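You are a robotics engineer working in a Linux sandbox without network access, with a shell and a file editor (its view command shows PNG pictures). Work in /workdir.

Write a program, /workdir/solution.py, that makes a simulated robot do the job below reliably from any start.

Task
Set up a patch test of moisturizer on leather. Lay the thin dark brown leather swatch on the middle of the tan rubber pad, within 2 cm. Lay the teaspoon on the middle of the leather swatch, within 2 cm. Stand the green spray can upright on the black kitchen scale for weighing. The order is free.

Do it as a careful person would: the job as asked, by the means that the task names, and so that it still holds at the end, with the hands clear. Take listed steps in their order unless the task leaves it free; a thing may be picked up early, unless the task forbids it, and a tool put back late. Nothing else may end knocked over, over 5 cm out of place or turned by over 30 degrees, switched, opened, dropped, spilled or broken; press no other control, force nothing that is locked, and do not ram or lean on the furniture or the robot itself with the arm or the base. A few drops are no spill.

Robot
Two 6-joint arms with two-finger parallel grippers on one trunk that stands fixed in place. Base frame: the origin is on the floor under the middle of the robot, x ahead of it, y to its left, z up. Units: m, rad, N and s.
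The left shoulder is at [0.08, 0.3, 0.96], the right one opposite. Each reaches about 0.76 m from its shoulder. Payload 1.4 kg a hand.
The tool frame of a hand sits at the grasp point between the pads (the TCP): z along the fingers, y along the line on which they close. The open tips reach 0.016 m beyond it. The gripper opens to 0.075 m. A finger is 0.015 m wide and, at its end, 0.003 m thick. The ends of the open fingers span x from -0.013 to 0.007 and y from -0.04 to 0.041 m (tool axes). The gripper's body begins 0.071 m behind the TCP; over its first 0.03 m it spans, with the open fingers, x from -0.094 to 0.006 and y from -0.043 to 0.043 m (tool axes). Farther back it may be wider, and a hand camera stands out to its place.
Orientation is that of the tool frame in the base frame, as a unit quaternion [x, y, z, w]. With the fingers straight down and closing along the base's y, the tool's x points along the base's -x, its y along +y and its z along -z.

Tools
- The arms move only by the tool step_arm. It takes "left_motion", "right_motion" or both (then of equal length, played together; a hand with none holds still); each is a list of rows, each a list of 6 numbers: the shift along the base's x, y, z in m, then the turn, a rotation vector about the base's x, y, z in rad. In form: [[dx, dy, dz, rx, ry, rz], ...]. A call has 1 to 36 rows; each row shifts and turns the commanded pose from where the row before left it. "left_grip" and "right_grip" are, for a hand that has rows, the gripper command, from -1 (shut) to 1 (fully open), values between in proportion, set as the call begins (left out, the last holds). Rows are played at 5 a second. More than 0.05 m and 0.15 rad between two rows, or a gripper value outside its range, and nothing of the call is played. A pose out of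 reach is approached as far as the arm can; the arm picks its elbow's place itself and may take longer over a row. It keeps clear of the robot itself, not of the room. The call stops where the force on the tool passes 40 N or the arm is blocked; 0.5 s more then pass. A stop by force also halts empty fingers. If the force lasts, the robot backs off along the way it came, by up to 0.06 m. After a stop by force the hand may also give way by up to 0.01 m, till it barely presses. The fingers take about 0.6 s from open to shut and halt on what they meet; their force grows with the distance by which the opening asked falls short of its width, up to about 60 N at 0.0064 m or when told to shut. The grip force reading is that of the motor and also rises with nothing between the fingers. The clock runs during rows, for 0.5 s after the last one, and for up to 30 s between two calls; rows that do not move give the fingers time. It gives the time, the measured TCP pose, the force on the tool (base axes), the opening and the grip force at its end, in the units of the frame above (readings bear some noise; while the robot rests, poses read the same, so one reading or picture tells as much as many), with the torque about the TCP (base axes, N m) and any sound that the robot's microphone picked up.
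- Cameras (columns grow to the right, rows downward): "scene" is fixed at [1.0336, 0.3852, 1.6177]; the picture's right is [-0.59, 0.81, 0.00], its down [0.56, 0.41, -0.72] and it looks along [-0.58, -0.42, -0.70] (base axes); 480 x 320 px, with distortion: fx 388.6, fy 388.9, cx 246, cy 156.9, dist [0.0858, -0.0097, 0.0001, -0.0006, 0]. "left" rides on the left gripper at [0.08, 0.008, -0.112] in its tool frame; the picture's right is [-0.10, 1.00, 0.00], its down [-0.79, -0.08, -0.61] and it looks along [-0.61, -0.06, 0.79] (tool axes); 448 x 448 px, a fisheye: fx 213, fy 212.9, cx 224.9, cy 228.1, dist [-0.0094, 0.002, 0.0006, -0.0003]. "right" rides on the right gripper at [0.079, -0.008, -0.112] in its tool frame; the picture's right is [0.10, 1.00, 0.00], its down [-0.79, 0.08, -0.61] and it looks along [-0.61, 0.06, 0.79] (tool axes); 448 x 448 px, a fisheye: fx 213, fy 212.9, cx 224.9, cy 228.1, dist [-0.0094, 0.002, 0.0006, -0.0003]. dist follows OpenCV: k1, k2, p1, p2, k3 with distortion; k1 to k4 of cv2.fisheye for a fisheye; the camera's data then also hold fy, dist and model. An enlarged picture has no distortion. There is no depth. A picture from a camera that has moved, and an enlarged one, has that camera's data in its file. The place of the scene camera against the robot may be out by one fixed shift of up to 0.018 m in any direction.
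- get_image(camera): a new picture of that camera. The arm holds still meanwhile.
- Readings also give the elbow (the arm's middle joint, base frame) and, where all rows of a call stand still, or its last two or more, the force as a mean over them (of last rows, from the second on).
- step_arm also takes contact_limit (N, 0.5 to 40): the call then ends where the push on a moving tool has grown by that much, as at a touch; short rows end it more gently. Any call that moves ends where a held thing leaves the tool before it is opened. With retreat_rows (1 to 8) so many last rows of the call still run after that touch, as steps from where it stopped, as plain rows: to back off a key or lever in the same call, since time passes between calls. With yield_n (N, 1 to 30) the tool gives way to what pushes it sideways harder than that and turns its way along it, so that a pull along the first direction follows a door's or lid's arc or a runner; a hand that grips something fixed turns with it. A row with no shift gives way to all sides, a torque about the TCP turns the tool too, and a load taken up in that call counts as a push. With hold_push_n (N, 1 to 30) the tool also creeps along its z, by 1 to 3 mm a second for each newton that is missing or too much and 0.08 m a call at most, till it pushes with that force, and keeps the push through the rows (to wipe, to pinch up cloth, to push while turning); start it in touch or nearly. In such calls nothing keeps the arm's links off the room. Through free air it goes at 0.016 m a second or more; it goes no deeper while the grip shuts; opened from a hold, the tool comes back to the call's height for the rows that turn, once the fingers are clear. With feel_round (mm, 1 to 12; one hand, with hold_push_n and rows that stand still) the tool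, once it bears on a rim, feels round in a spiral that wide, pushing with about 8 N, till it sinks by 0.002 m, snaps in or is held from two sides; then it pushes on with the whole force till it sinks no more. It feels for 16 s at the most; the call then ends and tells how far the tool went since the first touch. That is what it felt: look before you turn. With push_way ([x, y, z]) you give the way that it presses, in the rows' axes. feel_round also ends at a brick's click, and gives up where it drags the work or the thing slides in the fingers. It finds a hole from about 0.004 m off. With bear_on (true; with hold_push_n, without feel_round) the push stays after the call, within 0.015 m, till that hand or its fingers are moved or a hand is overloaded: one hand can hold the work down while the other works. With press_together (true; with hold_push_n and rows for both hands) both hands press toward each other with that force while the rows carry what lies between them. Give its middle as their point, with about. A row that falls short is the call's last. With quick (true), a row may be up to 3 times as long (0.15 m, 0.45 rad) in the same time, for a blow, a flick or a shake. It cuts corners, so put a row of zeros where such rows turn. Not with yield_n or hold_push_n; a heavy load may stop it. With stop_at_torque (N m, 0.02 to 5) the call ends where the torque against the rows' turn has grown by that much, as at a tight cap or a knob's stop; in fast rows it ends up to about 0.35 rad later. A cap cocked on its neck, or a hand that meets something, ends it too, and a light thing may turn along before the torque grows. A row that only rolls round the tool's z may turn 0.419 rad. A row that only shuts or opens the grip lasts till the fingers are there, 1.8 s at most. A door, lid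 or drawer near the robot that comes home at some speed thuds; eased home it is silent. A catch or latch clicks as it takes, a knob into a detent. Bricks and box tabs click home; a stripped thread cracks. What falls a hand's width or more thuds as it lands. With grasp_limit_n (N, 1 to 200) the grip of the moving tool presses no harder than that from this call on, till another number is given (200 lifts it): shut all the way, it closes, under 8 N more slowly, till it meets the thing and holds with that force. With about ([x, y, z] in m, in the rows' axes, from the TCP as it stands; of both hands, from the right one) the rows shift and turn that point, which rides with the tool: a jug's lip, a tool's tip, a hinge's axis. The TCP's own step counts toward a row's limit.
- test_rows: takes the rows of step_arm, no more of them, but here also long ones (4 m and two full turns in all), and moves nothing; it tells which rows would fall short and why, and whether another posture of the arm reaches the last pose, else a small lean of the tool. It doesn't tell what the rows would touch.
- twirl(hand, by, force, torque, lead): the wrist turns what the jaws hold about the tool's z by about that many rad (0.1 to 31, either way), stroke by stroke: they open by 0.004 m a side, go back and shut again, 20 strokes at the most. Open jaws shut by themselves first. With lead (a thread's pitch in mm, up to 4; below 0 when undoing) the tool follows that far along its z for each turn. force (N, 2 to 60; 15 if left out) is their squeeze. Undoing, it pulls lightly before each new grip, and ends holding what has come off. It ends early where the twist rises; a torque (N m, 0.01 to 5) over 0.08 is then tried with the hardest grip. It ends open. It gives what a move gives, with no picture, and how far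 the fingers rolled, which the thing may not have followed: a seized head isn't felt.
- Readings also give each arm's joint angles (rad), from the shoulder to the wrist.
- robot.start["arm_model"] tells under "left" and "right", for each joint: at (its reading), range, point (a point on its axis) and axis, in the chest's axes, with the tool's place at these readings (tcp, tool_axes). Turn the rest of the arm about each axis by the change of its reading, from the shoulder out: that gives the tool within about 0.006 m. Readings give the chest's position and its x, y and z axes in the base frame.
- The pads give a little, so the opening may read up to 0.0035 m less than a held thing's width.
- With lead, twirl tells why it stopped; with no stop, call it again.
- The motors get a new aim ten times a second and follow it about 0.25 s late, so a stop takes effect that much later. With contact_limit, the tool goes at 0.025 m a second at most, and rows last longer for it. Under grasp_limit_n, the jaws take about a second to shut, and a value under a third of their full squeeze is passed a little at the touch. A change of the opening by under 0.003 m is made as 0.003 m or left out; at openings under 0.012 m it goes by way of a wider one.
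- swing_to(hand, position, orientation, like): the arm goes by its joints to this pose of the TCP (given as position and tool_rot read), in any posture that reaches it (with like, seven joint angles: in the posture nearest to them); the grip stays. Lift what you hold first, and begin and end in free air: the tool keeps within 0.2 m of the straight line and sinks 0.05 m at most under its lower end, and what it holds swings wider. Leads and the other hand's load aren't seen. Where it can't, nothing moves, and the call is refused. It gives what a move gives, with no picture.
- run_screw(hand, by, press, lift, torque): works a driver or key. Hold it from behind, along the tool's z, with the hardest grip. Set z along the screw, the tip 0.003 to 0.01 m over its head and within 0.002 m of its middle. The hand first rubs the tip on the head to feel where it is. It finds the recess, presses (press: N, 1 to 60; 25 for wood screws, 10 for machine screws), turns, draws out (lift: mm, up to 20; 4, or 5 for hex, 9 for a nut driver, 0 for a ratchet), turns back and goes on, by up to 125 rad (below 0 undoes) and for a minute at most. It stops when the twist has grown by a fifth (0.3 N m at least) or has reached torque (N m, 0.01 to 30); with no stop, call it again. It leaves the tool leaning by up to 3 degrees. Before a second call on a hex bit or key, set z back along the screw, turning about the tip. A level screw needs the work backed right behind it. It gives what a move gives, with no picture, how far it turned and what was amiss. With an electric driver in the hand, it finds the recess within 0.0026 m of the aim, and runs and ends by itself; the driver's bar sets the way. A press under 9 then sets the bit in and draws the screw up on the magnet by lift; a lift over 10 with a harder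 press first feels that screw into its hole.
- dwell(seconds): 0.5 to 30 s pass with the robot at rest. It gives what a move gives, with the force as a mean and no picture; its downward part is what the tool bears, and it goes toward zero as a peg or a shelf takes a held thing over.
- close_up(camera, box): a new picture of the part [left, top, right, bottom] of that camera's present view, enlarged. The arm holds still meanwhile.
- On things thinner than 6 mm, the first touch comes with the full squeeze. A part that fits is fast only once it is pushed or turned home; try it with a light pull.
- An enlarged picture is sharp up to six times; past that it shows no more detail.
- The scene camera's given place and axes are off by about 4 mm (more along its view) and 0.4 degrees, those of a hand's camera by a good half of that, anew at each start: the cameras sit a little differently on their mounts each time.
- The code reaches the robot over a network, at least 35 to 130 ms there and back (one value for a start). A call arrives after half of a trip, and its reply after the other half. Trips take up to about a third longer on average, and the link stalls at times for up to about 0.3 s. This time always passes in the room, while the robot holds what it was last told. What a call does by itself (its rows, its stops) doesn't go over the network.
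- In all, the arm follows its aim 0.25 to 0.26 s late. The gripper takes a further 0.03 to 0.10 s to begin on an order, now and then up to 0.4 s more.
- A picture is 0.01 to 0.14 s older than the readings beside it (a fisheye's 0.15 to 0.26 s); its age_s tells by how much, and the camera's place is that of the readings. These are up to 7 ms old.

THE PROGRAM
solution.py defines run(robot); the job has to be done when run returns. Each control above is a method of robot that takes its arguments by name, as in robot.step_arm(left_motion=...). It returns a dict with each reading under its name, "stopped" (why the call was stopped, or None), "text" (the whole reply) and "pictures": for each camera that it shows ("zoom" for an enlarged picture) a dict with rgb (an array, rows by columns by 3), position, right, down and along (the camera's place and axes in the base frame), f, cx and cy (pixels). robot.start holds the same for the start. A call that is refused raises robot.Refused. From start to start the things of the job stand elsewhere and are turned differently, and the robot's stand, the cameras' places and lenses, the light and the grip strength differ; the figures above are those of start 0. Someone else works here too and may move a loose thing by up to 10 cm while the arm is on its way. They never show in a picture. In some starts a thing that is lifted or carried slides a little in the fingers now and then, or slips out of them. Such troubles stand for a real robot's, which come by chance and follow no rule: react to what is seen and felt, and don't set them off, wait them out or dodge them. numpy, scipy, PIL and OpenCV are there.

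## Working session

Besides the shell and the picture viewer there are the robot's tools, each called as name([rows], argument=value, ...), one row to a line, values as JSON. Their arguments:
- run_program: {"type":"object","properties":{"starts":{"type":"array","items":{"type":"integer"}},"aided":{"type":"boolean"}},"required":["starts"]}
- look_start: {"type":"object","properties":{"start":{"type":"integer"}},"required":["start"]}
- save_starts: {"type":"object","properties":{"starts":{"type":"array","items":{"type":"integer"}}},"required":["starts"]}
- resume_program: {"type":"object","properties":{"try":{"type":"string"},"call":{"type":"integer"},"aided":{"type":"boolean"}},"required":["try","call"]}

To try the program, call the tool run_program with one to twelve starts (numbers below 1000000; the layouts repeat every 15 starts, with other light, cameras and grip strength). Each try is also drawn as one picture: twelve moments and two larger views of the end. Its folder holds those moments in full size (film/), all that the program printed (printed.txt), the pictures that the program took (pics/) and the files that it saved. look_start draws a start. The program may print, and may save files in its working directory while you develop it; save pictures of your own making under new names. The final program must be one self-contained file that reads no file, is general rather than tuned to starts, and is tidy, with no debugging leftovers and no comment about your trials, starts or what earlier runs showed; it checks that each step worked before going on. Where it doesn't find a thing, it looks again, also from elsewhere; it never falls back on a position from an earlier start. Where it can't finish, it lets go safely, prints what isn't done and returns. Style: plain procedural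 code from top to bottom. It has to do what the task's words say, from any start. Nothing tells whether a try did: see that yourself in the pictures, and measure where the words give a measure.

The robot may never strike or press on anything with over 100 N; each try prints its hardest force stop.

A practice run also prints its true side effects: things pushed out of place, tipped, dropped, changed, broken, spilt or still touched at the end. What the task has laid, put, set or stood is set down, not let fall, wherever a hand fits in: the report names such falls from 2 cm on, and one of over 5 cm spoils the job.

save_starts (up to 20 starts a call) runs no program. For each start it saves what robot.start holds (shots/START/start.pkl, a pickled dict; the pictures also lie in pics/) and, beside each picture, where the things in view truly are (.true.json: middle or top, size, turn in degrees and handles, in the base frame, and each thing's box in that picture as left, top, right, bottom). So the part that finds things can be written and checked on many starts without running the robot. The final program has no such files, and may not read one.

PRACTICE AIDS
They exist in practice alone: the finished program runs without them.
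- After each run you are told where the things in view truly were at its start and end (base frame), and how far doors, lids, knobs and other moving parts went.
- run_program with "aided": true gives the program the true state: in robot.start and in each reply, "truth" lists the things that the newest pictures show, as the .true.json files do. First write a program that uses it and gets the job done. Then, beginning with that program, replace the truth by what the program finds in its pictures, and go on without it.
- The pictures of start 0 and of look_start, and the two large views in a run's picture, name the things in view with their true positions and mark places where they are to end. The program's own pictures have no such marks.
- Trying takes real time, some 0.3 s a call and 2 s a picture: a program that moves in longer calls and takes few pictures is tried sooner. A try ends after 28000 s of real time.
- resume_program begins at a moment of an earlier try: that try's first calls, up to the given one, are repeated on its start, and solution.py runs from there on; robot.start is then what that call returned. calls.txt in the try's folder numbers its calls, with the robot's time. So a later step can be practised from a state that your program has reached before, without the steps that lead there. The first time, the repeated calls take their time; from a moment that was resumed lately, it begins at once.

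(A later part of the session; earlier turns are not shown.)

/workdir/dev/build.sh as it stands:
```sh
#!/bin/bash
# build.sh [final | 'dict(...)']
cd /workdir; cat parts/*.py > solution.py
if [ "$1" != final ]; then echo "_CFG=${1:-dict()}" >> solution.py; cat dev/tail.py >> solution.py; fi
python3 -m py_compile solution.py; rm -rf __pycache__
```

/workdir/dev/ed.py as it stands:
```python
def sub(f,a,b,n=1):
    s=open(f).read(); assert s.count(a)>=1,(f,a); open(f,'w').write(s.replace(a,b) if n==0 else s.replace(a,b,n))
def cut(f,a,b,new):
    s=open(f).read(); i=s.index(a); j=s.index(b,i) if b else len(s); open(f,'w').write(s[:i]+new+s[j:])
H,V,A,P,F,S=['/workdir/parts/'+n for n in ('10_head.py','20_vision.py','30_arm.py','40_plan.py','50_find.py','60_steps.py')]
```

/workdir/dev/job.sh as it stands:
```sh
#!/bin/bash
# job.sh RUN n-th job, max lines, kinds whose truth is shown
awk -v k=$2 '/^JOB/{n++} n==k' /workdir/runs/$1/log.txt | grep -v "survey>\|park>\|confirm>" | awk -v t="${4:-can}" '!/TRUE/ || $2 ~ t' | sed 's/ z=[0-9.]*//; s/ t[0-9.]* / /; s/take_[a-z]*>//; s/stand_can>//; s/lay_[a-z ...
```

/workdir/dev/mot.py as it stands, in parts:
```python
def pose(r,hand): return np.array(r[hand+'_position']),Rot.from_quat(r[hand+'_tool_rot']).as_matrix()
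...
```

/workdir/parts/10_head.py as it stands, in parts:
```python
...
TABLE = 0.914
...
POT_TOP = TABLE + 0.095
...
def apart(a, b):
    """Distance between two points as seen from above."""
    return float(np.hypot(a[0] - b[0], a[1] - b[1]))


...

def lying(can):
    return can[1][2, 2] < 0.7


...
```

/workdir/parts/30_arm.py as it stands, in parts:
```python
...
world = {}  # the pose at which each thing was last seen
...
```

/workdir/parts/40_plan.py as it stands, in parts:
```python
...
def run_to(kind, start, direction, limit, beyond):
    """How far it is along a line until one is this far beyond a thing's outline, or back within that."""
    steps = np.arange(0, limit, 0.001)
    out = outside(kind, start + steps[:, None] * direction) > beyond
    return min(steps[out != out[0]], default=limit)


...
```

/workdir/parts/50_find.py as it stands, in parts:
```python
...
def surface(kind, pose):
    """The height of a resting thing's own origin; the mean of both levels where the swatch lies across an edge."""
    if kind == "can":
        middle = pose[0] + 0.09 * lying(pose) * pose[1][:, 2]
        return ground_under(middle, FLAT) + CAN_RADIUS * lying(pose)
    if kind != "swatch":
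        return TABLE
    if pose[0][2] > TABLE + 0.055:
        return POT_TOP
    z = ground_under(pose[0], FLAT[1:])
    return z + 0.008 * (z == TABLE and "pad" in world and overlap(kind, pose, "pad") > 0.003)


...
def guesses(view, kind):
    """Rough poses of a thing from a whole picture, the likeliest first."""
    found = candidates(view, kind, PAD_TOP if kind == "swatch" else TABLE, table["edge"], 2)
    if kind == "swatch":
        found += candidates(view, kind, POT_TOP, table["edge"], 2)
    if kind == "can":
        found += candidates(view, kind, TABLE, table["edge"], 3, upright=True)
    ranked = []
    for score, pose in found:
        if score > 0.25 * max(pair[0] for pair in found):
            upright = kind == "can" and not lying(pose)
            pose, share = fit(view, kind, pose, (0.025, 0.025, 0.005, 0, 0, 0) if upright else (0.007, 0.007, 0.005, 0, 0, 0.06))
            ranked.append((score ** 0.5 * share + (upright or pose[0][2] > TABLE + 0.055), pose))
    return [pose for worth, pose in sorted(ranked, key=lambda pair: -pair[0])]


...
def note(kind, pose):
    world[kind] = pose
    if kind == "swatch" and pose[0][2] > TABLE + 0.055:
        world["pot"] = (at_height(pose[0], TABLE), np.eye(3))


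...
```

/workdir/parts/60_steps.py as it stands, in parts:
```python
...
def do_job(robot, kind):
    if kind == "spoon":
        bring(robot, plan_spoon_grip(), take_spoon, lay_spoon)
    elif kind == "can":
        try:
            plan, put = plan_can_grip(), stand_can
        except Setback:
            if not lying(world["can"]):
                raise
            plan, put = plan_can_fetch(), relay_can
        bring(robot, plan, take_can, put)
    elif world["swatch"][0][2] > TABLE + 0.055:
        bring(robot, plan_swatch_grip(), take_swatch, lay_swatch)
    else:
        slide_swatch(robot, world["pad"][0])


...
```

run_program(starts=[91,92,93,94,95,96,97,98], aided=true)

```text
start 91: the program ran to its end; ended at 97 s after 83 calls; force stops 0; side effects: leather swatch was dropped, not set down; picture: runs/025_start91/film.png
truly, at the start (base frame, m): dry leather swatch middle [0.61, -0.17, 1.01], turned -90.0 degrees; silicone swatch pad middle [0.549, 0.004, 0.92], turned -38.0 degrees; teaspoon middle [0.533, 0.32, 0.921], turned 0.0 degrees; aloe moisturizer spray middle [0.683, -0.366, 1.009], turned 10.0 degrees; kitchen scale pan top [0.782, -0.132, 0.932], turned 0.0 degrees; cotton bud pot middle [0.61, -0.17, 0.961], turned -90.0 degrees; aloe spray collar middle [0.683, -0.366, 1.111], turned to 0.0 degrees (shut 0.0, open 35.0); aloe spray button middle [0.683, -0.366, 1.126], slid to -0.0 (shut 0.0, open 0.004); kitchen scale middle [0.782, -0.15, 0.923], turned 0.0 degrees; kitchen scale tare button middle [0.837, -0.236, 0.933], slid to -0.0 (shut 0.0, open 0.002)
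truly, at the end (base frame, m): dry leather swatch middle [0.542, -0.003, 0.927], turned -58.0 degrees; silicone swatch pad middle [0.549, 0.004, 0.92], turned -38.0 degrees; teaspoon middle [0.533, 0.32, 0.921], turned 0.0 degrees; aloe moisturizer spray middle [0.683, -0.366, 1.009], turned 10.0 degrees; kitchen scale pan top [0.782, -0.132, 0.932], turned 0.0 degrees; cotton bud pot middle [0.61, -0.17, 0.962], turned -90.0 degrees; aloe spray collar middle [0.683, -0.366, 1.111], turned to 0.0 degrees (shut 0.0, open 35.0); aloe spray button middle [0.683, -0.366, 1.126], slid to -0.0 (shut 0.0, open 0.004)
truly, parts that move: aloe spray collar turns from 0 (shut) to 35 (open) degrees: 0 at the start, 0 to 0 on the way, 0 at the end; aloe spray button slides from 0 (shut) to 4 (open) mm: -0 at the start, -0 to -0 on the way, -0 at the end; kitchen scale tare button slides from 0 (shut) to 2 (open) mm: -0 at the start, -0 to -0 on the way, -0 at the end
the swatch has slipped out of the left hand

start 92: the program ran to its end; ended at 43 s after 37 calls; force stops 0; side effects: leather swatch was dropped, not set down; dry leather swatch was let fall 6 cm into its place; picture: runs/025_start92/film.png
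truly, at the start (base frame, m): dry leather swatch middle [0.46, -0.12, 1.01], turned -90.0 degrees; silicone swatch pad middle [0.466, 0.029, 0.92], turned 97.0 degrees; teaspoon middle [0.442, 0.189, 0.921], turned 0.0 degrees; aloe moisturizer spray middle [0.473, -0.283, 1.009], turned -141.0 degrees; kitchen scale pan top [0.68, -0.135, 0.932], turned 0.0 degrees; aloe spray collar middle [0.473, -0.283, 1.111], turned to 0.0 degrees (shut 0.0, open 35.0); aloe spray button middle [0.473, -0.283, 1.126], slid to -0.0 (shut 0.0, open 0.004); envelope middle [0.695, 0.335, 0.914], its own corners [[0.605, 0.43, 0.914], [0.687, 0.204, 0.917], [0.785, 0.24, 0.917], [0.703, 0.466, 0.914]], 100% lying open; cotton bud pot middle [0.46, -0.12, 0.961], turned -90.0 degrees
truly, at the end (base frame, m): dry leather swatch middle [0.566, -0.06, 0.931], turned -84.0 degrees; silicone swatch pad middle [0.466, 0.029, 0.92], turned 97.0 degrees; teaspoon middle [0.442, 0.189, 0.921], turned 0.0 degrees; aloe moisturizer spray middle [0.473, -0.283, 1.009], turned -141.0 degrees; kitchen scale pan top [0.68, -0.135, 0.932], turned 0.0 degrees; aloe spray collar middle [0.473, -0.283, 1.111], turned to 0.0 degrees (shut 0.0, open 35.0); aloe spray button middle [0.473, -0.283, 1.126], slid to -0.0 (shut 0.0, open 0.004); cotton bud pot middle [0.46, -0.12, 0.962], turned -90.0 degrees; envelope middle [0.695, 0.335, 0.914], its own corners [[0.605, 0.43, 0.914], [0.687, 0.204, 0.917], [0.785, 0.24, 0.917], [0.703, 0.466, 0.914]], 100% lying open
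truly, parts that move: aloe spray collar turns from 0 (shut) to 35 (open) degrees: 0 at the start, 0 to 0 on the way, 0 at the end; aloe spray button slides from 0 (shut) to 4 (open) mm: -0 at the start, -0 to -0 on the way, -0 at the end; kitchen scale tare button slides from 0 (shut) to 2 (open) mm: -0 at the start, -0 to -0 on the way, -0 at the end
the swatch has slipped out of the left hand
~~~^^^^^^
  File "solution.py", line 729, in swatch_strokes
    need = run_to("pad", edge, ahead, need, 0.004)
  File "solution.py", line 644, in run_to
    return min(steps[out != out[0]], default=limit)
                            ~~~^^^
IndexError: index 0 is out of bounds for axis 0 with size 0

start 93: the program ran to its end; ended at 75 s after 139 calls; force stops 0; side effects: leather swatch was dropped, not set down; dry leather swatch was let fall 6 cm into its place; picture: runs/025_start93/film.png
truly, at the start (base frame, m): dry leather swatch middle [0.61, -0.07, 1.01], turned -90.0 degrees; silicone swatch pad middle [0.54, 0.117, 0.92], turned -82.0 degrees; teaspoon middle [0.561, 0.407, 0.921], turned 0.0 degrees; aloe moisturizer spray middle [0.561, -0.272, 1.009], turned 38.0 degrees; kitchen scale pan top [0.751, -0.032, 0.932], turned 0.0 degrees; aloe spray collar middle [0.561, -0.272, 1.111], turned to 0.0 degrees (shut 0.0, open 35.0); aloe spray button middle [0.561, -0.272, 1.126], slid to -0.0 (shut 0.0, open 0.004); cotton bud pot middle [0.61, -0.07, 0.961], turned -90.0 degrees
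truly, at the end (base frame, m): dry leather swatch middle [0.586, 0.003, 0.965], turned -84.0 degrees; silicone swatch pad middle [0.54, 0.117, 0.92], turned -82.0 degrees; teaspoon middle [0.561, 0.407, 0.921], turned 0.0 degrees; aloe moisturizer spray middle [0.561, -0.272, 1.009], turned 38.0 degrees; kitchen scale pan top [0.751, -0.032, 0.932], turned 0.0 degrees; aloe spray collar middle [0.561, -0.272, 1.111], turned to 0.0 degrees (shut 0.0, open 35.0); aloe spray button middle [0.561, -0.272, 1.126], slid to -0.0 (shut 0.0, open 0.004); cotton bud pot middle [0.61, -0.07, 0.962], turned -90.0 degrees
truly, parts that move: aloe spray collar turns from 0 (shut) to 35 (open) degrees: 0 at the start, 0 to 0 on the way, 0 at the end; aloe spray button slides from 0 (shut) to 4 (open) mm: -0 at the start, -0 to -0 on the way, -0 at the end; kitchen scale tare button slides from 0 (shut) to 2 (open) mm: -0 at the start, -0 to -0 on the way, -0 at the end
the swatch has slipped out of the right hand
no way to take the swatch to the pad
no way to take the swatch to the pad
no way to take the swatch to the pad
no way to take the swatch to the pad
no way to take the swatch to the pad
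no way to take the swatch to the pad
no way to take the swatch to the pad
no way to take the swatch to the pad
no way to take the swatch to the pad
Not done: the swatch on the pad

start 94: the program ran to its end; ended at 89 s after 77 calls; force stops 0; side effects: none; picture: runs/025_start94/film.png
truly, at the start (base frame, m): dry leather swatch middle [0.46, -0.12, 1.01], turned -90.0 degrees; silicone swatch pad middle [0.429, 0.117, 0.92], turned -73.0 degrees; teaspoon middle [0.523, 0.321, 0.921], turned 0.0 degrees; aloe moisturizer spray middle [0.449, -0.313, 1.009], turned -124.0 degrees; kitchen scale pan top [0.68, -0.105, 0.932], turned 0.0 degrees; aloe spray collar middle [0.449, -0.313, 1.111], turned to 0.0 degrees (shut 0.0, open 35.0); aloe spray button middle [0.449, -0.313, 1.126], slid to -0.0 (shut 0.0, open 0.004); envelope middle [0.695, 0.335, 0.914], its own corners [[0.605, 0.43, 0.914], [0.687, 0.204, 0.917], [0.785, 0.24, 0.917], [0.703, 0.466, 0.914]], 100% lying open; cotton bud pot middle [0.46, -0.12, 0.961], turned -90.0 degrees
truly, at the end (base frame, m): dry leather swatch middle [0.433, 0.115, 0.927], turned -97.0 degrees; silicone swatch pad middle [0.429, 0.117, 0.92], turned -73.0 degrees; teaspoon middle [0.523, 0.321, 0.921], turned 0.0 degrees; aloe moisturizer spray middle [0.449, -0.313, 1.009], turned -124.0 degrees; kitchen scale pan top [0.68, -0.105, 0.932], turned 0.0 degrees; aloe spray collar middle [0.449, -0.313, 1.111], turned to 0.0 degrees (shut 0.0, open 35.0); aloe spray button middle [0.449, -0.313, 1.126], slid to -0.0 (shut 0.0, open 0.004); cotton bud pot middle [0.46, -0.12, 0.962], turned -90.0 degrees; envelope middle [0.695, 0.335, 0.914], its own corners [[0.605, 0.43, 0.914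], [0.687, 0.204, 0.917], [0.785, 0.24, 0.917], [0.703, 0.466, 0.914]], 100% lying open
truly, parts that move: aloe spray collar turns from 0 (shut) to 35 (open) degrees: 0 at the start, 0 to 0 on the way, 0 at the end; aloe spray button slides from 0 (shut) to 4 (open) mm: -0 at the start, -0 to -0 on the way, -0 at the end; kitchen scale tare button slides from 0 (shut) to 2 (open) mm: -0 at the start, -0 to -0 on the way, -0 at the end
the swatch has slipped out of the left hand

start 95: the program ran to its end; ended at 97 s after 82 calls; force stops 0; side effects: none; picture: runs/025_start95/film.png
truly, at the start (base frame, m): dry leather swatch middle [0.46, -0.12, 1.01], turned -90.0 degrees; silicone swatch pad middle [0.384, 0.105, 0.92], turned -99.0 degrees; teaspoon middle [0.438, 0.38, 0.921], turned 0.0 degrees; aloe moisturizer spray middle [0.522, -0.343, 1.009], turned -174.0 degrees; kitchen scale pan top [0.646, -0.082, 0.932], turned 0.0 degrees; aloe spray collar middle [0.522, -0.343, 1.111], turned to 0.0 degrees (shut 0.0, open 35.0); aloe spray button middle [0.522, -0.343, 1.126], slid to -0.0 (shut 0.0, open 0.004); envelope middle [0.695, 0.335, 0.914], its own corners [[0.605, 0.43, 0.914], [0.687, 0.204, 0.917], [0.785, 0.24, 0.917], [0.703, 0.466, 0.914]], 100% lying open; cotton bud pot middle [0.46, -0.12, 0.961], turned -90.0 degrees
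truly, at the end (base frame, m): dry leather swatch middle [0.392, 0.107, 0.927], turned -105.0 degrees; silicone swatch pad middle [0.384, 0.105, 0.92], turned -99.0 degrees; teaspoon middle [0.438, 0.38, 0.921], turned 0.0 degrees; aloe moisturizer spray middle [0.522, -0.343, 1.009], turned -174.0 degrees; kitchen scale pan top [0.646, -0.082, 0.932], turned 0.0 degrees; aloe spray collar middle [0.522, -0.343, 1.111], turned to 0.0 degrees (shut 0.0, open 35.0); aloe spray button middle [0.522, -0.343, 1.126], slid to -0.0 (shut 0.0, open 0.004); cotton bud pot middle [0.46, -0.12, 0.962], turned -90.0 degrees; envelope middle [0.695, 0.335, 0.914], its own corners [[0.605, 0.43, 0.914], [0.687, 0.204, 0.917], [0.785, 0.24, 0.917], [0.703, 0.466, 0.914]], 100% lying open
truly, parts that move: aloe spray collar turns from 0 (shut) to 35 (open) degrees: 0 at the start, 0 to 0 on the way, 0 at the end; aloe spray button slides from 0 (shut) to 4 (open) mm: -0 at the start, -0 to -0 on the way, -0 at the end; kitchen scale tare button slides from 0 (shut) to 2 (open) mm: -0 at the start, -0 to -0 on the way, -0 at the end
the swatch has slipped out of the left hand

start 96: the program ran to its end; ended at 41 s after 37 calls; force stops 0; side effects: leather swatch was dropped, not set down; dry leather swatch was let fall 9 cm into its place; picture: runs/025_start96/film.png
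truly, at the start (base frame, m): dry leather swatch middle [0.46, -0.12, 1.01], turned -90.0 degrees; silicone swatch pad middle [0.438, 0.092, 0.92], turned 22.0 degrees; teaspoon middle [0.449, 0.321, 0.921], turned 0.0 degrees; aloe moisturizer spray middle [0.462, -0.291, 1.009], turned 63.0 degrees; kitchen scale pan top [0.714, -0.082, 0.932], turned 0.0 degrees; aloe spray collar middle [0.462, -0.291, 1.111], turned to 0.0 degrees (shut 0.0, open 35.0); aloe spray button middle [0.462, -0.291, 1.126], slid to -0.0 (shut 0.0, open 0.004); cotton bud pot middle [0.46, -0.12, 0.961], turned -90.0 degrees
truly, at the end (base frame, m): dry leather swatch middle [0.397, -0.028, 0.926], turned -48.0 degrees; silicone swatch pad middle [0.438, 0.092, 0.92], turned 22.0 degrees; teaspoon middle [0.449, 0.321, 0.921], turned 0.0 degrees; aloe moisturizer spray middle [0.462, -0.291, 1.009], turned 63.0 degrees; kitchen scale pan top [0.714, -0.082, 0.932], turned 0.0 degrees; aloe spray collar middle [0.462, -0.291, 1.111], turned to 0.0 degrees (shut 0.0, open 35.0); aloe spray button middle [0.462, -0.291, 1.126], slid to -0.0 (shut 0.0, open 0.004); cotton bud pot middle [0.461, -0.123, 0.962], turned -88.0 degrees
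truly, parts that move: aloe spray collar turns from 0 (shut) to 35 (open) degrees: 0 at the start, 0 to 0 on the way, 0 at the end; aloe spray button slides from 0 (shut) to 4 (open) mm: -0 at the start, -0 to -0 on the way, -0 at the end
the swatch has slipped out of the left hand
~~~^^^^^^
  File "solution.py", line 729, in swatch_strokes
    need = run_to("pad", edge, ahead, need, 0.004)
  File "solution.py", line 644, in run_to
    return min(steps[out != out[0]], default=limit)
                            ~~~^^^
IndexError: index 0 is out of bounds for axis 0 with size 0

start 97: the program ran to its end; ended at 214 s after 161 calls; force stops 0; side effects: none; picture: runs/025_start97/film.png
truly, at the start (base frame, m): dry leather swatch middle [0.61, -0.27, 1.01], turned -90.0 degrees; silicone swatch pad middle [0.549, -0.07, 0.92], turned 80.0 degrees; teaspoon middle [0.561, 0.15, 0.921], turned 0.0 degrees; aloe moisturizer spray middle [0.612, -0.43, 1.009], turned 142.0 degrees; kitchen scale pan top [0.83, -0.186, 0.932], turned 0.0 degrees; cotton bud pot middle [0.61, -0.27, 0.961], turned -90.0 degrees; aloe spray collar middle [0.612, -0.43, 1.111], turned to 0.0 degrees (shut 0.0, open 35.0); aloe spray button middle [0.612, -0.43, 1.126], slid to -0.0 (shut 0.0, open 0.004); kitchen scale middle [0.83, -0.204, 0.923], turned 0.0 degrees
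truly, at the end (base frame, m): dry leather swatch middle [0.52, -0.071, 0.927], turned -76.0 degrees; silicone swatch pad middle [0.549, -0.07, 0.92], turned 80.0 degrees; teaspoon middle [0.561, 0.15, 0.921], turned 0.0 degrees; aloe moisturizer spray middle [0.612, -0.43, 1.009], turned 142.0 degrees; kitchen scale pan top [0.83, -0.186, 0.932], turned 0.0 degrees; aloe spray collar middle [0.612, -0.43, 1.111], turned to 0.0 degrees (shut 0.0, open 35.0); aloe spray button middle [0.612, -0.43, 1.126], slid to -0.0 (shut 0.0, open 0.004); cotton bud pot middle [0.61, -0.27, 0.962], turned -90.0 degrees
truly, parts that move: aloe spray collar turns from 0 (shut) to 35 (open) degrees: 0 at the start, 0 to 0 on the way, 0 at the end; aloe spray button slides from 0 (shut) to 4 (open) mm: -0 at the start, -0 to -0 on the way, -0 at the end; kitchen scale tare button slides from 0 (shut) to 2 (open) mm: -0 at the start, -0 to -0 on the way, -0 at the end
the swatch has slipped out of the left hand
the left hand does not see the swatch where it should be
the left hand does not see the swatch where it should be
the left hand does not see the swatch where it should be
the left hand does not see the swatch where it should be
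the left hand does not see the swatch where it should be
the left hand does not see the swatch where it should be
the left hand does not see the swatch where it should be
the left hand does not see the swatch where it should be
the left hand does not see the swatch where it should be
Not done: the swatch on the pad

start 98: the program ran to its end; ended at 125 s after 99 calls; force stops 0; side effects: none; picture: runs/025_start98/film.png
truly, at the start (base frame, m): dry leather swatch middle [0.61, -0.17, 1.01], turned -90.0 degrees; silicone swatch pad middle [0.558, 0.035, 0.92], turned 111.0 degrees; teaspoon middle [0.609, 0.298, 0.921], turned 0.0 degrees; aloe moisturizer spray middle [0.57, -0.382, 1.009], turned 98.0 degrees; kitchen scale pan top [0.83, -0.163, 0.932], turned 0.0 degrees; cotton bud pot middle [0.61, -0.17, 0.961], turned -90.0 degrees; aloe spray collar middle [0.57, -0.382, 1.111], turned to 0.0 degrees (shut 0.0, open 35.0); aloe spray button middle [0.57, -0.382, 1.126], slid to -0.0 (shut 0.0, open 0.004); envelope middle [0.845, 0.285, 0.914], its own corners [[0.755, 0.38, 0.914], [0.837, 0.154, 0.917], [0.935, 0.19, 0.917], [0.853, 0.416, 0.914]], 100% lying open
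truly, at the end (base frame, m): dry leather swatch middle [0.569, 0.026, 0.927], turned -82.0 degrees; silicone swatch pad middle [0.558, 0.035, 0.92], turned 111.0 degrees; teaspoon middle [0.609, 0.298, 0.921], turned 0.0 degrees; aloe moisturizer spray middle [0.57, -0.382, 1.009], turned 98.0 degrees; kitchen scale pan top [0.83, -0.163, 0.932], turned 0.0 degrees; aloe spray collar middle [0.57, -0.382, 1.111], turned to 0.0 degrees (shut 0.0, open 35.0); aloe spray button middle [0.57, -0.382, 1.126], slid to -0.0 (shut 0.0, open 0.004); cotton bud pot middle [0.61, -0.17, 0.962], turned -90.0 degrees
truly, parts that move: aloe spray collar turns from 0 (shut) to 35 (open) degrees: 0 at the start, 0 to 0 on the way, 0 at the end; aloe spray button slides from 0 (shut) to 4 (open) mm: -0 at the start, -0 to -0 on the way, -0 at the end
the swatch has slipped out of the left hand
```

```bash
cd /workdir && for d in runs/*; do if [ -f $d/log.txt ] && ! grep -q "^DROP\|^TOPPLE" $d/log.txt; then n=$(grep -c "^JOB swatch" $d/log.txt); s=$(grep "PRINT.*\(slipped\|left the tool\|slid\)" $d/log.txt | cut -c7-40 | tr '\n' ';'); [ "$n" -gt 0 ] && echo "$(basename $d) $n $s"; fi; done | awk '{t++} NF>2{print} END{print t}'; dev/job.sh 025_start97 2 60 swatch 150 | grep -v "zoom" | head -40; dev/job.sh 025_start97 3 10 swatch 150
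```

```text
017_start11 1 the spoon has slipped out of the l;
017_start14 1 the spoon has slipped out of the l;
017_start15 1 the can has slid down in the finge;
017_start9 1 the can has slipped out of the rig;
018_start61 1 the spoon has slipped out of the l;the spoon has slipped out of the l;
021_start71 1 the spoon has slipped out of the l;
021_start73 1 the spoon has slipped out of the l;the spoon has slipped out of the l;
021_start74 1 the can has slid down in the finge;
021_start75 1 the can has slid down in the finge;the spoon has slipped out of the l;
38
JOB swatch {'pad': '[546 -53 914]', 'scale': '[828 -195 914]', 'swatch': '[589 50 1009]', 'pot': '[589 50 914]', 'can': '[610 -412 914]', 'spoon': '[5
c45 travel l n25 d=[188 -221 -17] p=[488 131 1064] F=[-1.7, 0.5, 2.3] gap=0.0/46.1 
  fit#44 hand locate_hand pad=0.78 scale=0.73 swatch=0.09 can=0.03 spoon=0.69 at [427 224 1080] d=[6 -25 11] rot=[ 2.9 -1.7 -0.7]
  fit#45 hand locate_hand swatch=0.03 at [595 28 1013] d=[1 2 -2] rot=[-0.  0. -0.]
PRINT the left hand does not see the swatch where it should be
c48  l n3 d=[0 0 0] p=[488 131 1064] F=[0.06, 0.73, 1.01] gap=0.0241/0.1 
c49 withdraw>move l n7 d=[-59 28 19] p=[431 158 1083] F=[4.1, -2.1, -0.7] gap=0.0241/0.1 
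JOB swatch {'pad': '[546 -53 914]', 'scale': '[828 -195 914]', 'swatch': '[589 50 1009]', 'pot': '[589 50 914]', 'can': '[610 -412 914]', 'spoon': '[5
c57 travel l n24 d=[189 -219 -12] p=[489 132 1069] F=[0.5, 0.9, 2.2] gap=0.0/46.0 
c58 travel>move l n2 d=[-0 -2 -9] p=[490 130 1059] F=[-0.3, 0.3, 2.0] gap=0.0/46.1 
  fit#55 hand locate_hand pad=0.82 scale=0.68 swatch=0.11 can=0.02 spoon=0.70 at [430 224 1077] d=[8 -25 11] rot=[ 2.9 -1.7 -0.8]
  fit#56 hand locate_hand swatch=0.03 at [596 28 1012] d=[1 2 -2] rot=[-0.  0. -0.]
PRINT the left hand does not see the swatch where it should be
c61  l n3 d=[0 0 0] p=[489 130 1059] F=[-0.03, 0.62, 1.69] gap=0.0241/0.1 
c62 withdraw>move l n7 d=[-59 27 20] p=[434 156 1078] F=[3.2, -2.2, -0.1] gap=0.0241/0.0 
  fit#57 zoom find>measure>fit_either_way pad=0.85 at [542 -60 908] d=[-4 -7 -6] rot=[0. 0. 0.]
  fit#58 zoom find>measure>fit_either_way scale=0.69 at [827 -201 909] d=[-1 -6 -5] rot=[0. 0. 0.]
```

```bash
cd /workdir && awk '/^DROP/{f=1} f' runs/025_start97/log.txt | grep "swatch=\|JOB\|TRUE swatch" | cut -c1-150 | head -24; awk '/^DROP/{f=1} f' runs/025_start93/log.txt | grep "swatch=\|JOB\|TRUE swatch" | cut -c1-150 | head -12; for s in 91 94 95 98; do grep -c "^JOB" runs/025_start$s/log.txt;  awk '/^DROP/{f=1} f' runs/025_start$s/log.txt | grep "TRUE swatch" | head -1; done
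```

```text
    TRUE swatch [0.52, -0.071, 0.927] -76.0 0 [0.926, 0.928]
  fit#29 zoom find>measure>fit_either_way swatch=0.22 at [535 -44 1004] d=[-1 4 -5] rot=[ 0.   0.  -1.2]
  fit#30 zoom find>measure>fit_either_way swatch=0.22 at [534 -43 1004] d=[-1 0 0] rot=[ 0.   0.  -4.2]
  fit#31 zoom find>measure>fit_either_way swatch=0.54 at [569 30 996] d=[6 4 -15] rot=[0.  0.  2.7]
  fit#32 zoom find>measure>fit_either_way swatch=0.52 at [569 31 996] d=[0 0 0] rot=[ 0.   0.  -0.5]
  fit#33 zoom find>measure>fit_either_way swatch=0.52 at [578 44 1008] d=[1 1 -1] rot=[0.  0.  0.1]
  fit#34 zoom find>measure>fit_either_way swatch=0.50 at [581 49 1012] d=[3 5 4] rot=[ 0.   0.  -0.5]
  fit#35 zoom find>measure>fit_either_way swatch=0.71 at [598 47 1008] d=[-7 6 -10] rot=[ 0.   0.  -8.6]
  fit#36 zoom find>measure>fit_either_way swatch=0.81 at [587 47 1006] d=[-11 0 -2] rot=[0.  0.  0.1]
  fit#37 zoom find>measure>fit_either_way swatch=0.83 at [587 47 1006] d=[-2 -3 -3] rot=[ 0.  0. -0.]
  fit#38 zoom find>measure>fit_either_way swatch=0.79 at [587 48 1007] d=[0 1 1] rot=[ 0.   0.  -0.2]
JOB swatch {'pad': '[546 -53 914]', 'scale': '[828 -195 914]', 'swatch': '[589 50 1009]', 'pot': '[589 50 914]', 'can': '[610 -412 914]', 'spoon': '[5
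  fit#42 zoom confirm>measure>fit_either_way swatch=0.82 at [586 47 1006] d=[-2 -4 -3] rot=[0.  0.  0.1]
  fit#43 zoom confirm>measure>fit_either_way swatch=0.79 at [587 47 1006] d=[0 0 0] rot=[ 0.   0.  -0.3]
  fit#44 hand take_swatch>locate_hand pad=0.78 scale=0.73 swatch=0.09 can=0.03 spoon=0.69 at [427 224 1080] d=[6 -25 11] rot=[ 2.9 -1.7 -0.7]
  fit#45 hand take_swatch>locate_hand swatch=0.03 at [595 28 1013] d=[1 2 -2] rot=[-0.  0. -0.]
  fit#48 zoom find>measure>fit_either_way swatch=0.84 at [586 47 1006] d=[-2 -3 -3] rot=[0. 0. 0.]
  fit#49 zoom find>measure>fit_either_way swatch=0.81 at [587 47 1006] d=[0 0 1] rot=[ 0.   0.  -0.2]
JOB swatch {'pad': '[546 -53 914]', 'scale': '[828 -195 914]', 'swatch': '[589 50 1009]', 'pot': '[589 50 914]', 'can': '[610 -412 914]', 'spoon': '[5
  fit#53 zoom confirm>measure>fit_either_way swatch=0.82 at [586 46 1005] d=[-2 -4 -4] rot=[0.  0.  0.1]
  fit#54 zoom confirm>measure>fit_either_way swatch=0.80 at [587 47 1006] d=[0 1 1] rot=[ 0.   0.  -0.3]
  fit#55 hand take_swatch>locate_hand pad=0.82 scale=0.68 swatch=0.11 can=0.02 spoon=0.70 at [430 224 1077] d=[8 -25 11] rot=[ 2.9 -1.7 -0.8]
  fit#56 hand take_swatch>locate_hand swatch=0.03 at [596 28 1012] d=[1 2 -2] rot=[-0.  0. -0.]
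  fit#59 zoom find>measure>fit_either_way swatch=0.84 at [587 47 1006] d=[-2 -3 -3] rot=[0. 0. 0.]
    TRUE swatch [0.586, 0.003, 0.965] -84.0 47 [0.913, 1.017]
  fit#17 zoom find>measure>fit_either_way swatch=0.28 at [582 -13 1002] d=[5 17 -7] rot=[0.  0.  2.3]
  fit#18 zoom find>measure>fit_either_way swatch=0.40 at [585 -11 1005] d=[3 3 2] rot=[0.  0.  4.1]
  fit#19 zoom find>measure>fit_either_way swatch=0.29 at [603 12 1010] d=[-4 -1 1] rot=[0.  0.  0.7]
  fit#20 zoom find>measure>fit_either_way swatch=0.29 at [601 15 1010] d=[-2 3 -0] rot=[ 0.   0.  -7.8]
  fit#21 zoom find>measure>fit_either_way swatch=0.42 at [574 43 999] d=[7 7 2] rot=[  0.    0.  -10.4]
  fit#22 zoom find>measure>fit_either_way swatch=0.48 at [576 43 1005] d=[3 0 6] rot=[ 0.   0.  -3.3]
  fit#23 zoom find>measure>fit_either_way swatch=0.51 at [587 44 1017] d=[7 1 8] rot=[ 0.   0.  -0.6]
  fit#24 zoom find>measure>fit_either_way swatch=0.52 at [591 45 1022] d=[5 1 5] rot=[0.  0.  0.6]
  fit#25 zoom find>measure>fit_either_way swatch=0.33 at [544 4 930] d=[-1 -0 5] rot=[ 0.   0.  -2.2]
  fit#26 zoom find>measure>fit_either_way swatch=0.37 at [544 17 923] d=[-1 13 -6] rot=[ 0.   0.  -6.5]
  fit#27 zoom find>measure>fit_either_way swatch=0.36 at [500 25 908] d=[7 5 -9] rot=[ 0.   0.  -1.1]
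3
    TRUE swatch [0.499, -0.038, 0.927] -65.0 0 [0.926, 0.928]
3
    TRUE swatch [0.42, 0.07, 0.927] -104.0 0 [0.926, 0.928]
3
    TRUE swatch [0.379, 0.054, 0.927] -110.0 0 [0.926, 0.928]
4
    TRUE swatch [0.515, 0.063, 0.927] -85.0 0 [0.926, 0.928]
```

```bash
cd /workdir && for d in runs/*; do if grep -qs "swatch has slipped\|swatch.*left the tool" $d/printed.txt $d/log.txt && ! grep -qs "^DROP swatch" $d/log.txt; then echo $d; fi; done; for d in runs/*; do grep -s -H "left the tool" $d/log.txt | grep -i swatch | cut -c1-150; done | head; ls runs | wc -l; ls runs | cut -d_ -f1 | uniq -c | tr '\n' ' '
```

```text
runs/010_start9
runs/010_start9/log.txt:c22 t34.8 bring>lay_swatch>travel l n21 d=[-6 278 -38] p=[449 249 1024] z=1.0241 F=[-0.2, 0.0, 1.9] gap=0.0/40.6 stopped in ro
111
      1 002       1 003       6 004       1 007       1 008       4 009       8 010       1 011       1 012       1 013       1 014       8 015       6 016      12 017      12 018       1 019       4 020      12 021       8 022       8 023       6 024       8 025 
```

```bash
cd /workdir && python3 - <<'E'
exec(open('dev/ed.py').read())
sub(P,'steps = np.arange(0, limit, 0.001)','steps = np.arange(0, limit + 0.001, 0.001)')
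sub(F,'''    if pose[0][2] > TABLE + 0.055:
        return POT_TOP''','''    if raised(pose) and ("pot" not in world or apart(pose[0], world["pot"][0]) < 0.11):
        return POT_TOP''')
sub(F,'(upright or pose[0][2] > TABLE + 0.055)','(upright or raised(pose))')
sub(F,'if kind == "swatch" and pose[0][2] > TABLE + 0.055:','if kind == "swatch" and raised(pose):')
sub(S,'elif world["swatch"][0][2] > TABLE + 0.055:','elif raised(world["swatch"]):')
sub(H,'''def lying(can):''','''def raised(swatch):
    """Whether the swatch lies up on the pot of cotton buds."""
    return swatch[0][2] > TABLE + 0.055


def lying(can):''')
E
dev/build.sh "dict(drop=['swatch'],when=(0.05,1.0),skip=['can','spoon'])"
```

```text
(no output)
```

run_program(starts=[92,96,97], aided=true)

```text
start 92: the program ran to its end; ended at 290 s after 292 calls; force stops 0; side effects: cotton buds tipped; cotton buds was pushed out of place; leather swatch was dropped, not set down; dry leather swatch was let fall 10 cm into its place; picture: runs/026_start92/film.png
truly, at the start (base frame, m): dry leather swatch middle [0.46, -0.12, 1.01], turned -90.0 degrees; silicone swatch pad middle [0.466, 0.029, 0.92], turned 97.0 degrees; teaspoon middle [0.442, 0.189, 0.921], turned 0.0 degrees; aloe moisturizer spray middle [0.473, -0.283, 1.009], turned -141.0 degrees; kitchen scale pan top [0.68, -0.135, 0.932], turned 0.0 degrees; aloe spray collar middle [0.473, -0.283, 1.111], turned to 0.0 degrees (shut 0.0, open 35.0); aloe spray button middle [0.473, -0.283, 1.126], slid to -0.0 (shut 0.0, open 0.004); envelope middle [0.695, 0.335, 0.914], its own corners [[0.605, 0.43, 0.914], [0.687, 0.204, 0.917], [0.785, 0.24, 0.917], [0.703, 0.466, 0.914]], 100% lying open; cotton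 bud pot middle [0.46, -0.12, 0.961], turned -90.0 degrees
truly, at the end (base frame, m): dry leather swatch middle [0.524, -0.129, 0.915], turned -68.0 degrees; silicone swatch pad middle [0.466, 0.029, 0.92], turned 97.0 degrees; teaspoon middle [0.442, 0.189, 0.921], turned 0.0 degrees; aloe moisturizer spray middle [0.473, -0.283, 1.009], turned -141.0 degrees; kitchen scale pan top [0.68, -0.135, 0.932], turned 0.0 degrees; aloe spray collar middle [0.473, -0.283, 1.111], turned to 0.0 degrees (shut 0.0, open 35.0); aloe spray button middle [0.473, -0.283, 1.126], slid to -0.0 (shut 0.0, open 0.004); envelope middle [0.695, 0.335, 0.914], its own corners [[0.605, 0.43, 0.914], [0.687, 0.204, 0.917], [0.785, 0.24, 0.917], [0.703, 0.466, 0.914]], 100% lying open
truly, parts that move: aloe spray collar turns from 0 (shut) to 35 (open) degrees: 0 at the start, 0 to 0 on the way, 0 at the end; aloe spray button slides from 0 (shut) to 4 (open) mm: -0 at the start, -0 to -0 on the way, -0 at the end; kitchen scale tare button slides from 0 (shut) to 2 (open) mm: -0 at the start, -0 to -0 on the way, -0 at the end
the swatch has slipped out of the left hand
the left hand does not see the swatch where it should be
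the left hand does not see the swatch where it should be
the left hand does not see the swatch where it should be
the left arm does not get where it should
Not done: the swatch on the pad

start 96: the program ran to its end; ended at 243 s after 207 calls; force stops 0; side effects: none; picture: runs/026_start96/film.png
truly, at the start (base frame, m): dry leather swatch middle [0.46, -0.12, 1.01], turned -90.0 degrees; silicone swatch pad middle [0.438, 0.092, 0.92], turned 22.0 degrees; teaspoon middle [0.449, 0.321, 0.921], turned 0.0 degrees; aloe moisturizer spray middle [0.462, -0.291, 1.009], turned 63.0 degrees; kitchen scale pan top [0.714, -0.082, 0.932], turned 0.0 degrees; aloe spray collar middle [0.462, -0.291, 1.111], turned to 0.0 degrees (shut 0.0, open 35.0); aloe spray button middle [0.462, -0.291, 1.126], slid to -0.0 (shut 0.0, open 0.004); cotton bud pot middle [0.46, -0.12, 0.961], turned -90.0 degrees
truly, at the end (base frame, m): dry leather swatch middle [0.451, 0.102, 0.927], turned -67.0 degrees; silicone swatch pad middle [0.443, 0.099, 0.92], turned 24.0 degrees; teaspoon middle [0.449, 0.321, 0.921], turned 0.0 degrees; aloe moisturizer spray middle [0.462, -0.291, 1.009], turned 63.0 degrees; kitchen scale pan top [0.714, -0.082, 0.932], turned 0.0 degrees; aloe spray collar middle [0.462, -0.291, 1.111], turned to 0.0 degrees (shut 0.0, open 35.0); aloe spray button middle [0.462, -0.291, 1.126], slid to -0.0 (shut 0.0, open 0.004); cotton bud pot middle [0.45, -0.135, 0.962], turned -95.0 degrees
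truly, parts that move: aloe spray collar turns from 0 (shut) to 35 (open) degrees: 0 at the start, 0 to 0 on the way, 0 at the end; aloe spray button slides from 0 (shut) to 4 (open) mm: -0 at the start, -0 to -0 on the way, -0 at the end; kitchen scale tare button slides from 0 (shut) to 2 (open) mm: -0 at the start, -0 to -0 on the way, -0 at the end
the swatch has slipped out of the left hand
the left arm does not get where it should

start 97: the program ran to its end; ended at 337 s after 334 calls; force stops 0; side effects: leather swatch on the floor; picture: runs/026_start97/film.png
truly, at the start (base frame, m): dry leather swatch middle [0.61, -0.27, 1.01], turned -90.0 degrees; silicone swatch pad middle [0.549, -0.07, 0.92], turned 80.0 degrees; teaspoon middle [0.561, 0.15, 0.921], turned 0.0 degrees; aloe moisturizer spray middle [0.612, -0.43, 1.009], turned 142.0 degrees; kitchen scale pan top [0.83, -0.186, 0.932], turned 0.0 degrees; cotton bud pot middle [0.61, -0.27, 0.961], turned -90.0 degrees; aloe spray collar middle [0.612, -0.43, 1.111], turned to 0.0 degrees (shut 0.0, open 35.0); aloe spray button middle [0.612, -0.43, 1.126], slid to -0.0 (shut 0.0, open 0.004); kitchen scale middle [0.83, -0.204, 0.923], turned 0.0 degrees
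truly, at the end (base frame, m): dry leather swatch middle [0.385, -0.007, 0.001], turned -117.0 degrees; silicone swatch pad middle [0.585, -0.058, 0.92], turned 79.0 degrees; teaspoon middle [0.561, 0.15, 0.921], turned 0.0 degrees; aloe moisturizer spray middle [0.612, -0.43, 1.009], turned 142.0 degrees; kitchen scale pan top [0.83, -0.186, 0.932], turned 0.0 degrees; aloe spray collar middle [0.612, -0.43, 1.111], turned to 0.0 degrees (shut 0.0, open 35.0); aloe spray button middle [0.612, -0.43, 1.126], slid to -0.0 (shut 0.0, open 0.004); cotton bud pot middle [0.61, -0.27, 0.962], turned -90.0 degrees
truly, parts that move: aloe spray collar turns from 0 (shut) to 35 (open) degrees: 0 at the start, 0 to 0 on the way, 0 at the end; aloe spray button slides from 0 (shut) to 4 (open) mm: -0 at the start, -0 to -0 on the way, -0 at the end; kitchen scale tare button slides from 0 (shut) to 2 (open) mm: -0 at the start, -0 to -0 on the way, -0 at the end
the swatch has slipped out of the left hand
Not done: the swatch on the pad
```

```bash
cd /workdir && for s in 97 92 96; do echo == $s; awk '/^DROP/{f=1} f' runs/026_start$s/log.txt | awk '/^JOB/{print last; print; next} /TRUE swatch/{last=$0} /PRINT|TRUE pot/{print}' | sed "s/'scale'[^,]*,//; s/'can'.*//" | cut -c1-150 | head -40; done
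```

```text
== 97
PRINT the swatch has slipped out of the left hand
    TRUE swatch [0.385, -0.007, 0.001] -117.0 180 [0.0, 0.002]
JOB swatch {'pad': '[546 -53 914]',  'swatch': '[524 -56 926]', 'pot': '[607 -254 914]', 
    TRUE swatch [0.385, -0.007, 0.001] -117.0 180 [0.0, 0.002]
JOB swatch {'pad': '[547 -53 914]',  'swatch': '[524 -56 926]', 'pot': '[607 -254 914]', 
    TRUE swatch [0.385, -0.007, 0.001] -117.0 180 [0.0, 0.002]
JOB swatch {'pad': '[549 -52 914]',  'swatch': '[526 -55 926]', 'pot': '[607 -254 914]', 
    TRUE swatch [0.385, -0.007, 0.001] -117.0 180 [0.0, 0.002]
JOB swatch {'pad': '[571 -45 914]',  'swatch': '[549 -48 926]', 'pot': '[607 -254 914]', 
    TRUE swatch [0.385, -0.007, 0.001] -117.0 180 [0.0, 0.002]
JOB swatch {'pad': '[572 -45 914]',  'swatch': '[549 -48 926]', 'pot': '[607 -254 914]', 
    TRUE swatch [0.385, -0.007, 0.001] -117.0 180 [0.0, 0.002]
JOB swatch {'pad': '[579 -42 914]',  'swatch': '[556 -45 926]', 'pot': '[607 -254 914]', 
    TRUE swatch [0.385, -0.007, 0.001] -117.0 180 [0.0, 0.002]
JOB swatch {'pad': '[580 -42 914]',  'swatch': '[558 -45 926]', 'pot': '[607 -254 914]', 
    TRUE swatch [0.385, -0.007, 0.001] -117.0 180 [0.0, 0.002]
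JOB swatch {'pad': '[581 -41 914]',  'swatch': '[558 -44 926]', 'pot': '[607 -254 914]', 
    TRUE swatch [0.385, -0.007, 0.001] -117.0 180 [0.0, 0.002]
JOB swatch {'pad': '[582 -41 914]',  'swatch': '[559 -44 926]', 'pot': '[607 -254 914]', 
PRINT Not done: the swatch on the pad
== 92
    TRUE pot [0.459, -0.12, 0.962] -90.0 0 [0.914, 1.009]
PRINT the swatch has slipped out of the left hand
    TRUE swatch [0.538, -0.132, 0.971] -74.0 41 [0.907, 1.034]
JOB swatch {'pad': '[476 39 914]',  'swatch': '[562 -127 1009]', 'pot': '[562 -127 914]', 
PRINT the left hand does not see the swatch where it should be
    TRUE swatch [0.538, -0.132, 0.971] -74.0 41 [0.907, 1.034]
JOB swatch {'pad': '[476 39 914]',  'swatch': '[562 -127 1009]', 'pot': '[562 -127 914]', 
PRINT the left hand does not see the swatch where it should be
    TRUE swatch [0.538, -0.132, 0.971] -74.0 41 [0.907, 1.034]
JOB swatch {'pad': '[476 39 914]',  'swatch': '[564 -126 1009]', 'pot': '[564 -126 914]', 
PRINT the left hand does not see the swatch where it should be
    TRUE swatch [0.538, -0.132, 0.971] -74.0 41 [0.907, 1.034]
JOB swatch {'pad': '[476 39 914]',  'swatch': '[563 -126 1009]', 'pot': '[563 -126 914]', 
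    TRUE pot [0.46, -0.129, 0.962] -91.0 0 [0.914, 1.009]
    TRUE pot [0.461, -0.133, 0.962] -92.0 0 [0.914, 1.009]
PRINT the left arm does not get where it should
    TRUE pot [0.462, -0.134, 0.962] -92.0 0 [0.914, 1.009]
    TRUE pot [0.36, -0.164, 0.951] -145.0 89 [0.899, 1.002]
    TRUE swatch [0.524, -0.129, 0.915] -68.0 0 [0.914, 0.916]
JOB swatch {'pad': '[476 38 914]',  'swatch': '[535 -120 914]', 'pot': '[563 -126 914]', 
    TRUE swatch [0.524, -0.129, 0.915] -68.0 0 [0.914, 0.916]
JOB swatch {'pad': '[476 38 914]',  'swatch': '[535 -120 914]', 'pot': '[563 -126 914]', 
    TRUE swatch [0.524, -0.129, 0.915] -68.0 0 [0.914, 0.916]
JOB swatch {'pad': '[476 38 914]',  'swatch': '[535 -120 914]', 'pot': '[563 -126 914]', 
    TRUE swatch [0.524, -0.129, 0.915] -68.0 0 [0.914, 0.916]
JOB swatch {'pad': '[476 38 914]',  'swatch': '[535 -120 914]', 'pot': '[563 -126 914]', 
    TRUE swatch [0.524, -0.129, 0.915] -68.0 0 [0.914, 0.916]
JOB swatch {'pad': '[476 38 914]',  'swatch': '[535 -120 914]', 'pot': '[563 -126 914]', 
PRINT Not done: the swatch on the pad
== 96
    TRUE pot [0.461, -0.122, 0.962] -90.0 0 [0.914, 1.009]
PRINT the swatch has slipped out of the left hand
    TRUE swatch [0.424, -0.034, 0.925] -65.0 9 [0.914, 0.936]
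JOB swatch {'pad': '[434 86 914]',  'swatch': '[416 -32 922]', 'pot': '[456 -126 914]', 
    TRUE pot [0.463, -0.125, 0.962] -93.0 0 [0.914, 1.009]
    TRUE pot [0.464, -0.127, 0.962] -94.0 0 [0.914, 1.009]
    TRUE swatch [0.492, -0.022, 0.923] -82.0 7 [0.913, 0.934]
JOB swatch {'pad': '[439 91 914]',  'swatch': '[487 -20 922]', 'pot': '[456 -126 914]', 
    TRUE pot [0.462, -0.128, 0.962] -94.0 0 [0.914, 1.009]
    TRUE pot [0.455, -0.132, 0.962] -95.0 0 [0.914, 1.009]
    TRUE pot [0.452, -0.133, 0.962] -96.0 0 [0.914, 1.009]
    TRUE pot [0.451, -0.134, 0.962] -96.0 0 [0.914, 1.009]
    TRUE pot [0.45, -0.134, 0.962] -96.0 0 [0.914, 1.009]
    TRUE pot [0.45, -0.135, 0.962] -96.0 0 [0.914, 1.009]
    TRUE pot [0.45, -0.135, 0.962] -95.0 0 [0.914, 1.009]
PRINT the left arm does not get where it should
    TRUE swatch [0.492, -0.022, 0.923] -82.0 7 [0.913, 0.934]
JOB swatch {'pad': '[439 92 914]',  'swatch': '[487 -20 922]', 'pot': '[456 -126 914]', 
    TRUE swatch [0.468, 0.044, 0.927] -65.0 0 [0.926, 0.928]
JOB swatch {'pad': '[439 92 914]',  'swatch': '[464 40 926]', 'pot': '[456 -126 914]', 
    TRUE swatch [0.46, 0.063, 0.927] -67.0 0 [0.926, 0.928]
JOB swatch {'pad': '[439 91 914]',  'swatch': '[455 59 926]', 'pot': '[456 -126 914]', 
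    TRUE swatch [0.456, 0.09, 0.927] -67.0 0 [0.926, 0.928]
JOB swatch {'pad': '[439 93 914]',  'swatch': '[451 85 926]', 'pot': '[456 -126 914]', 
```

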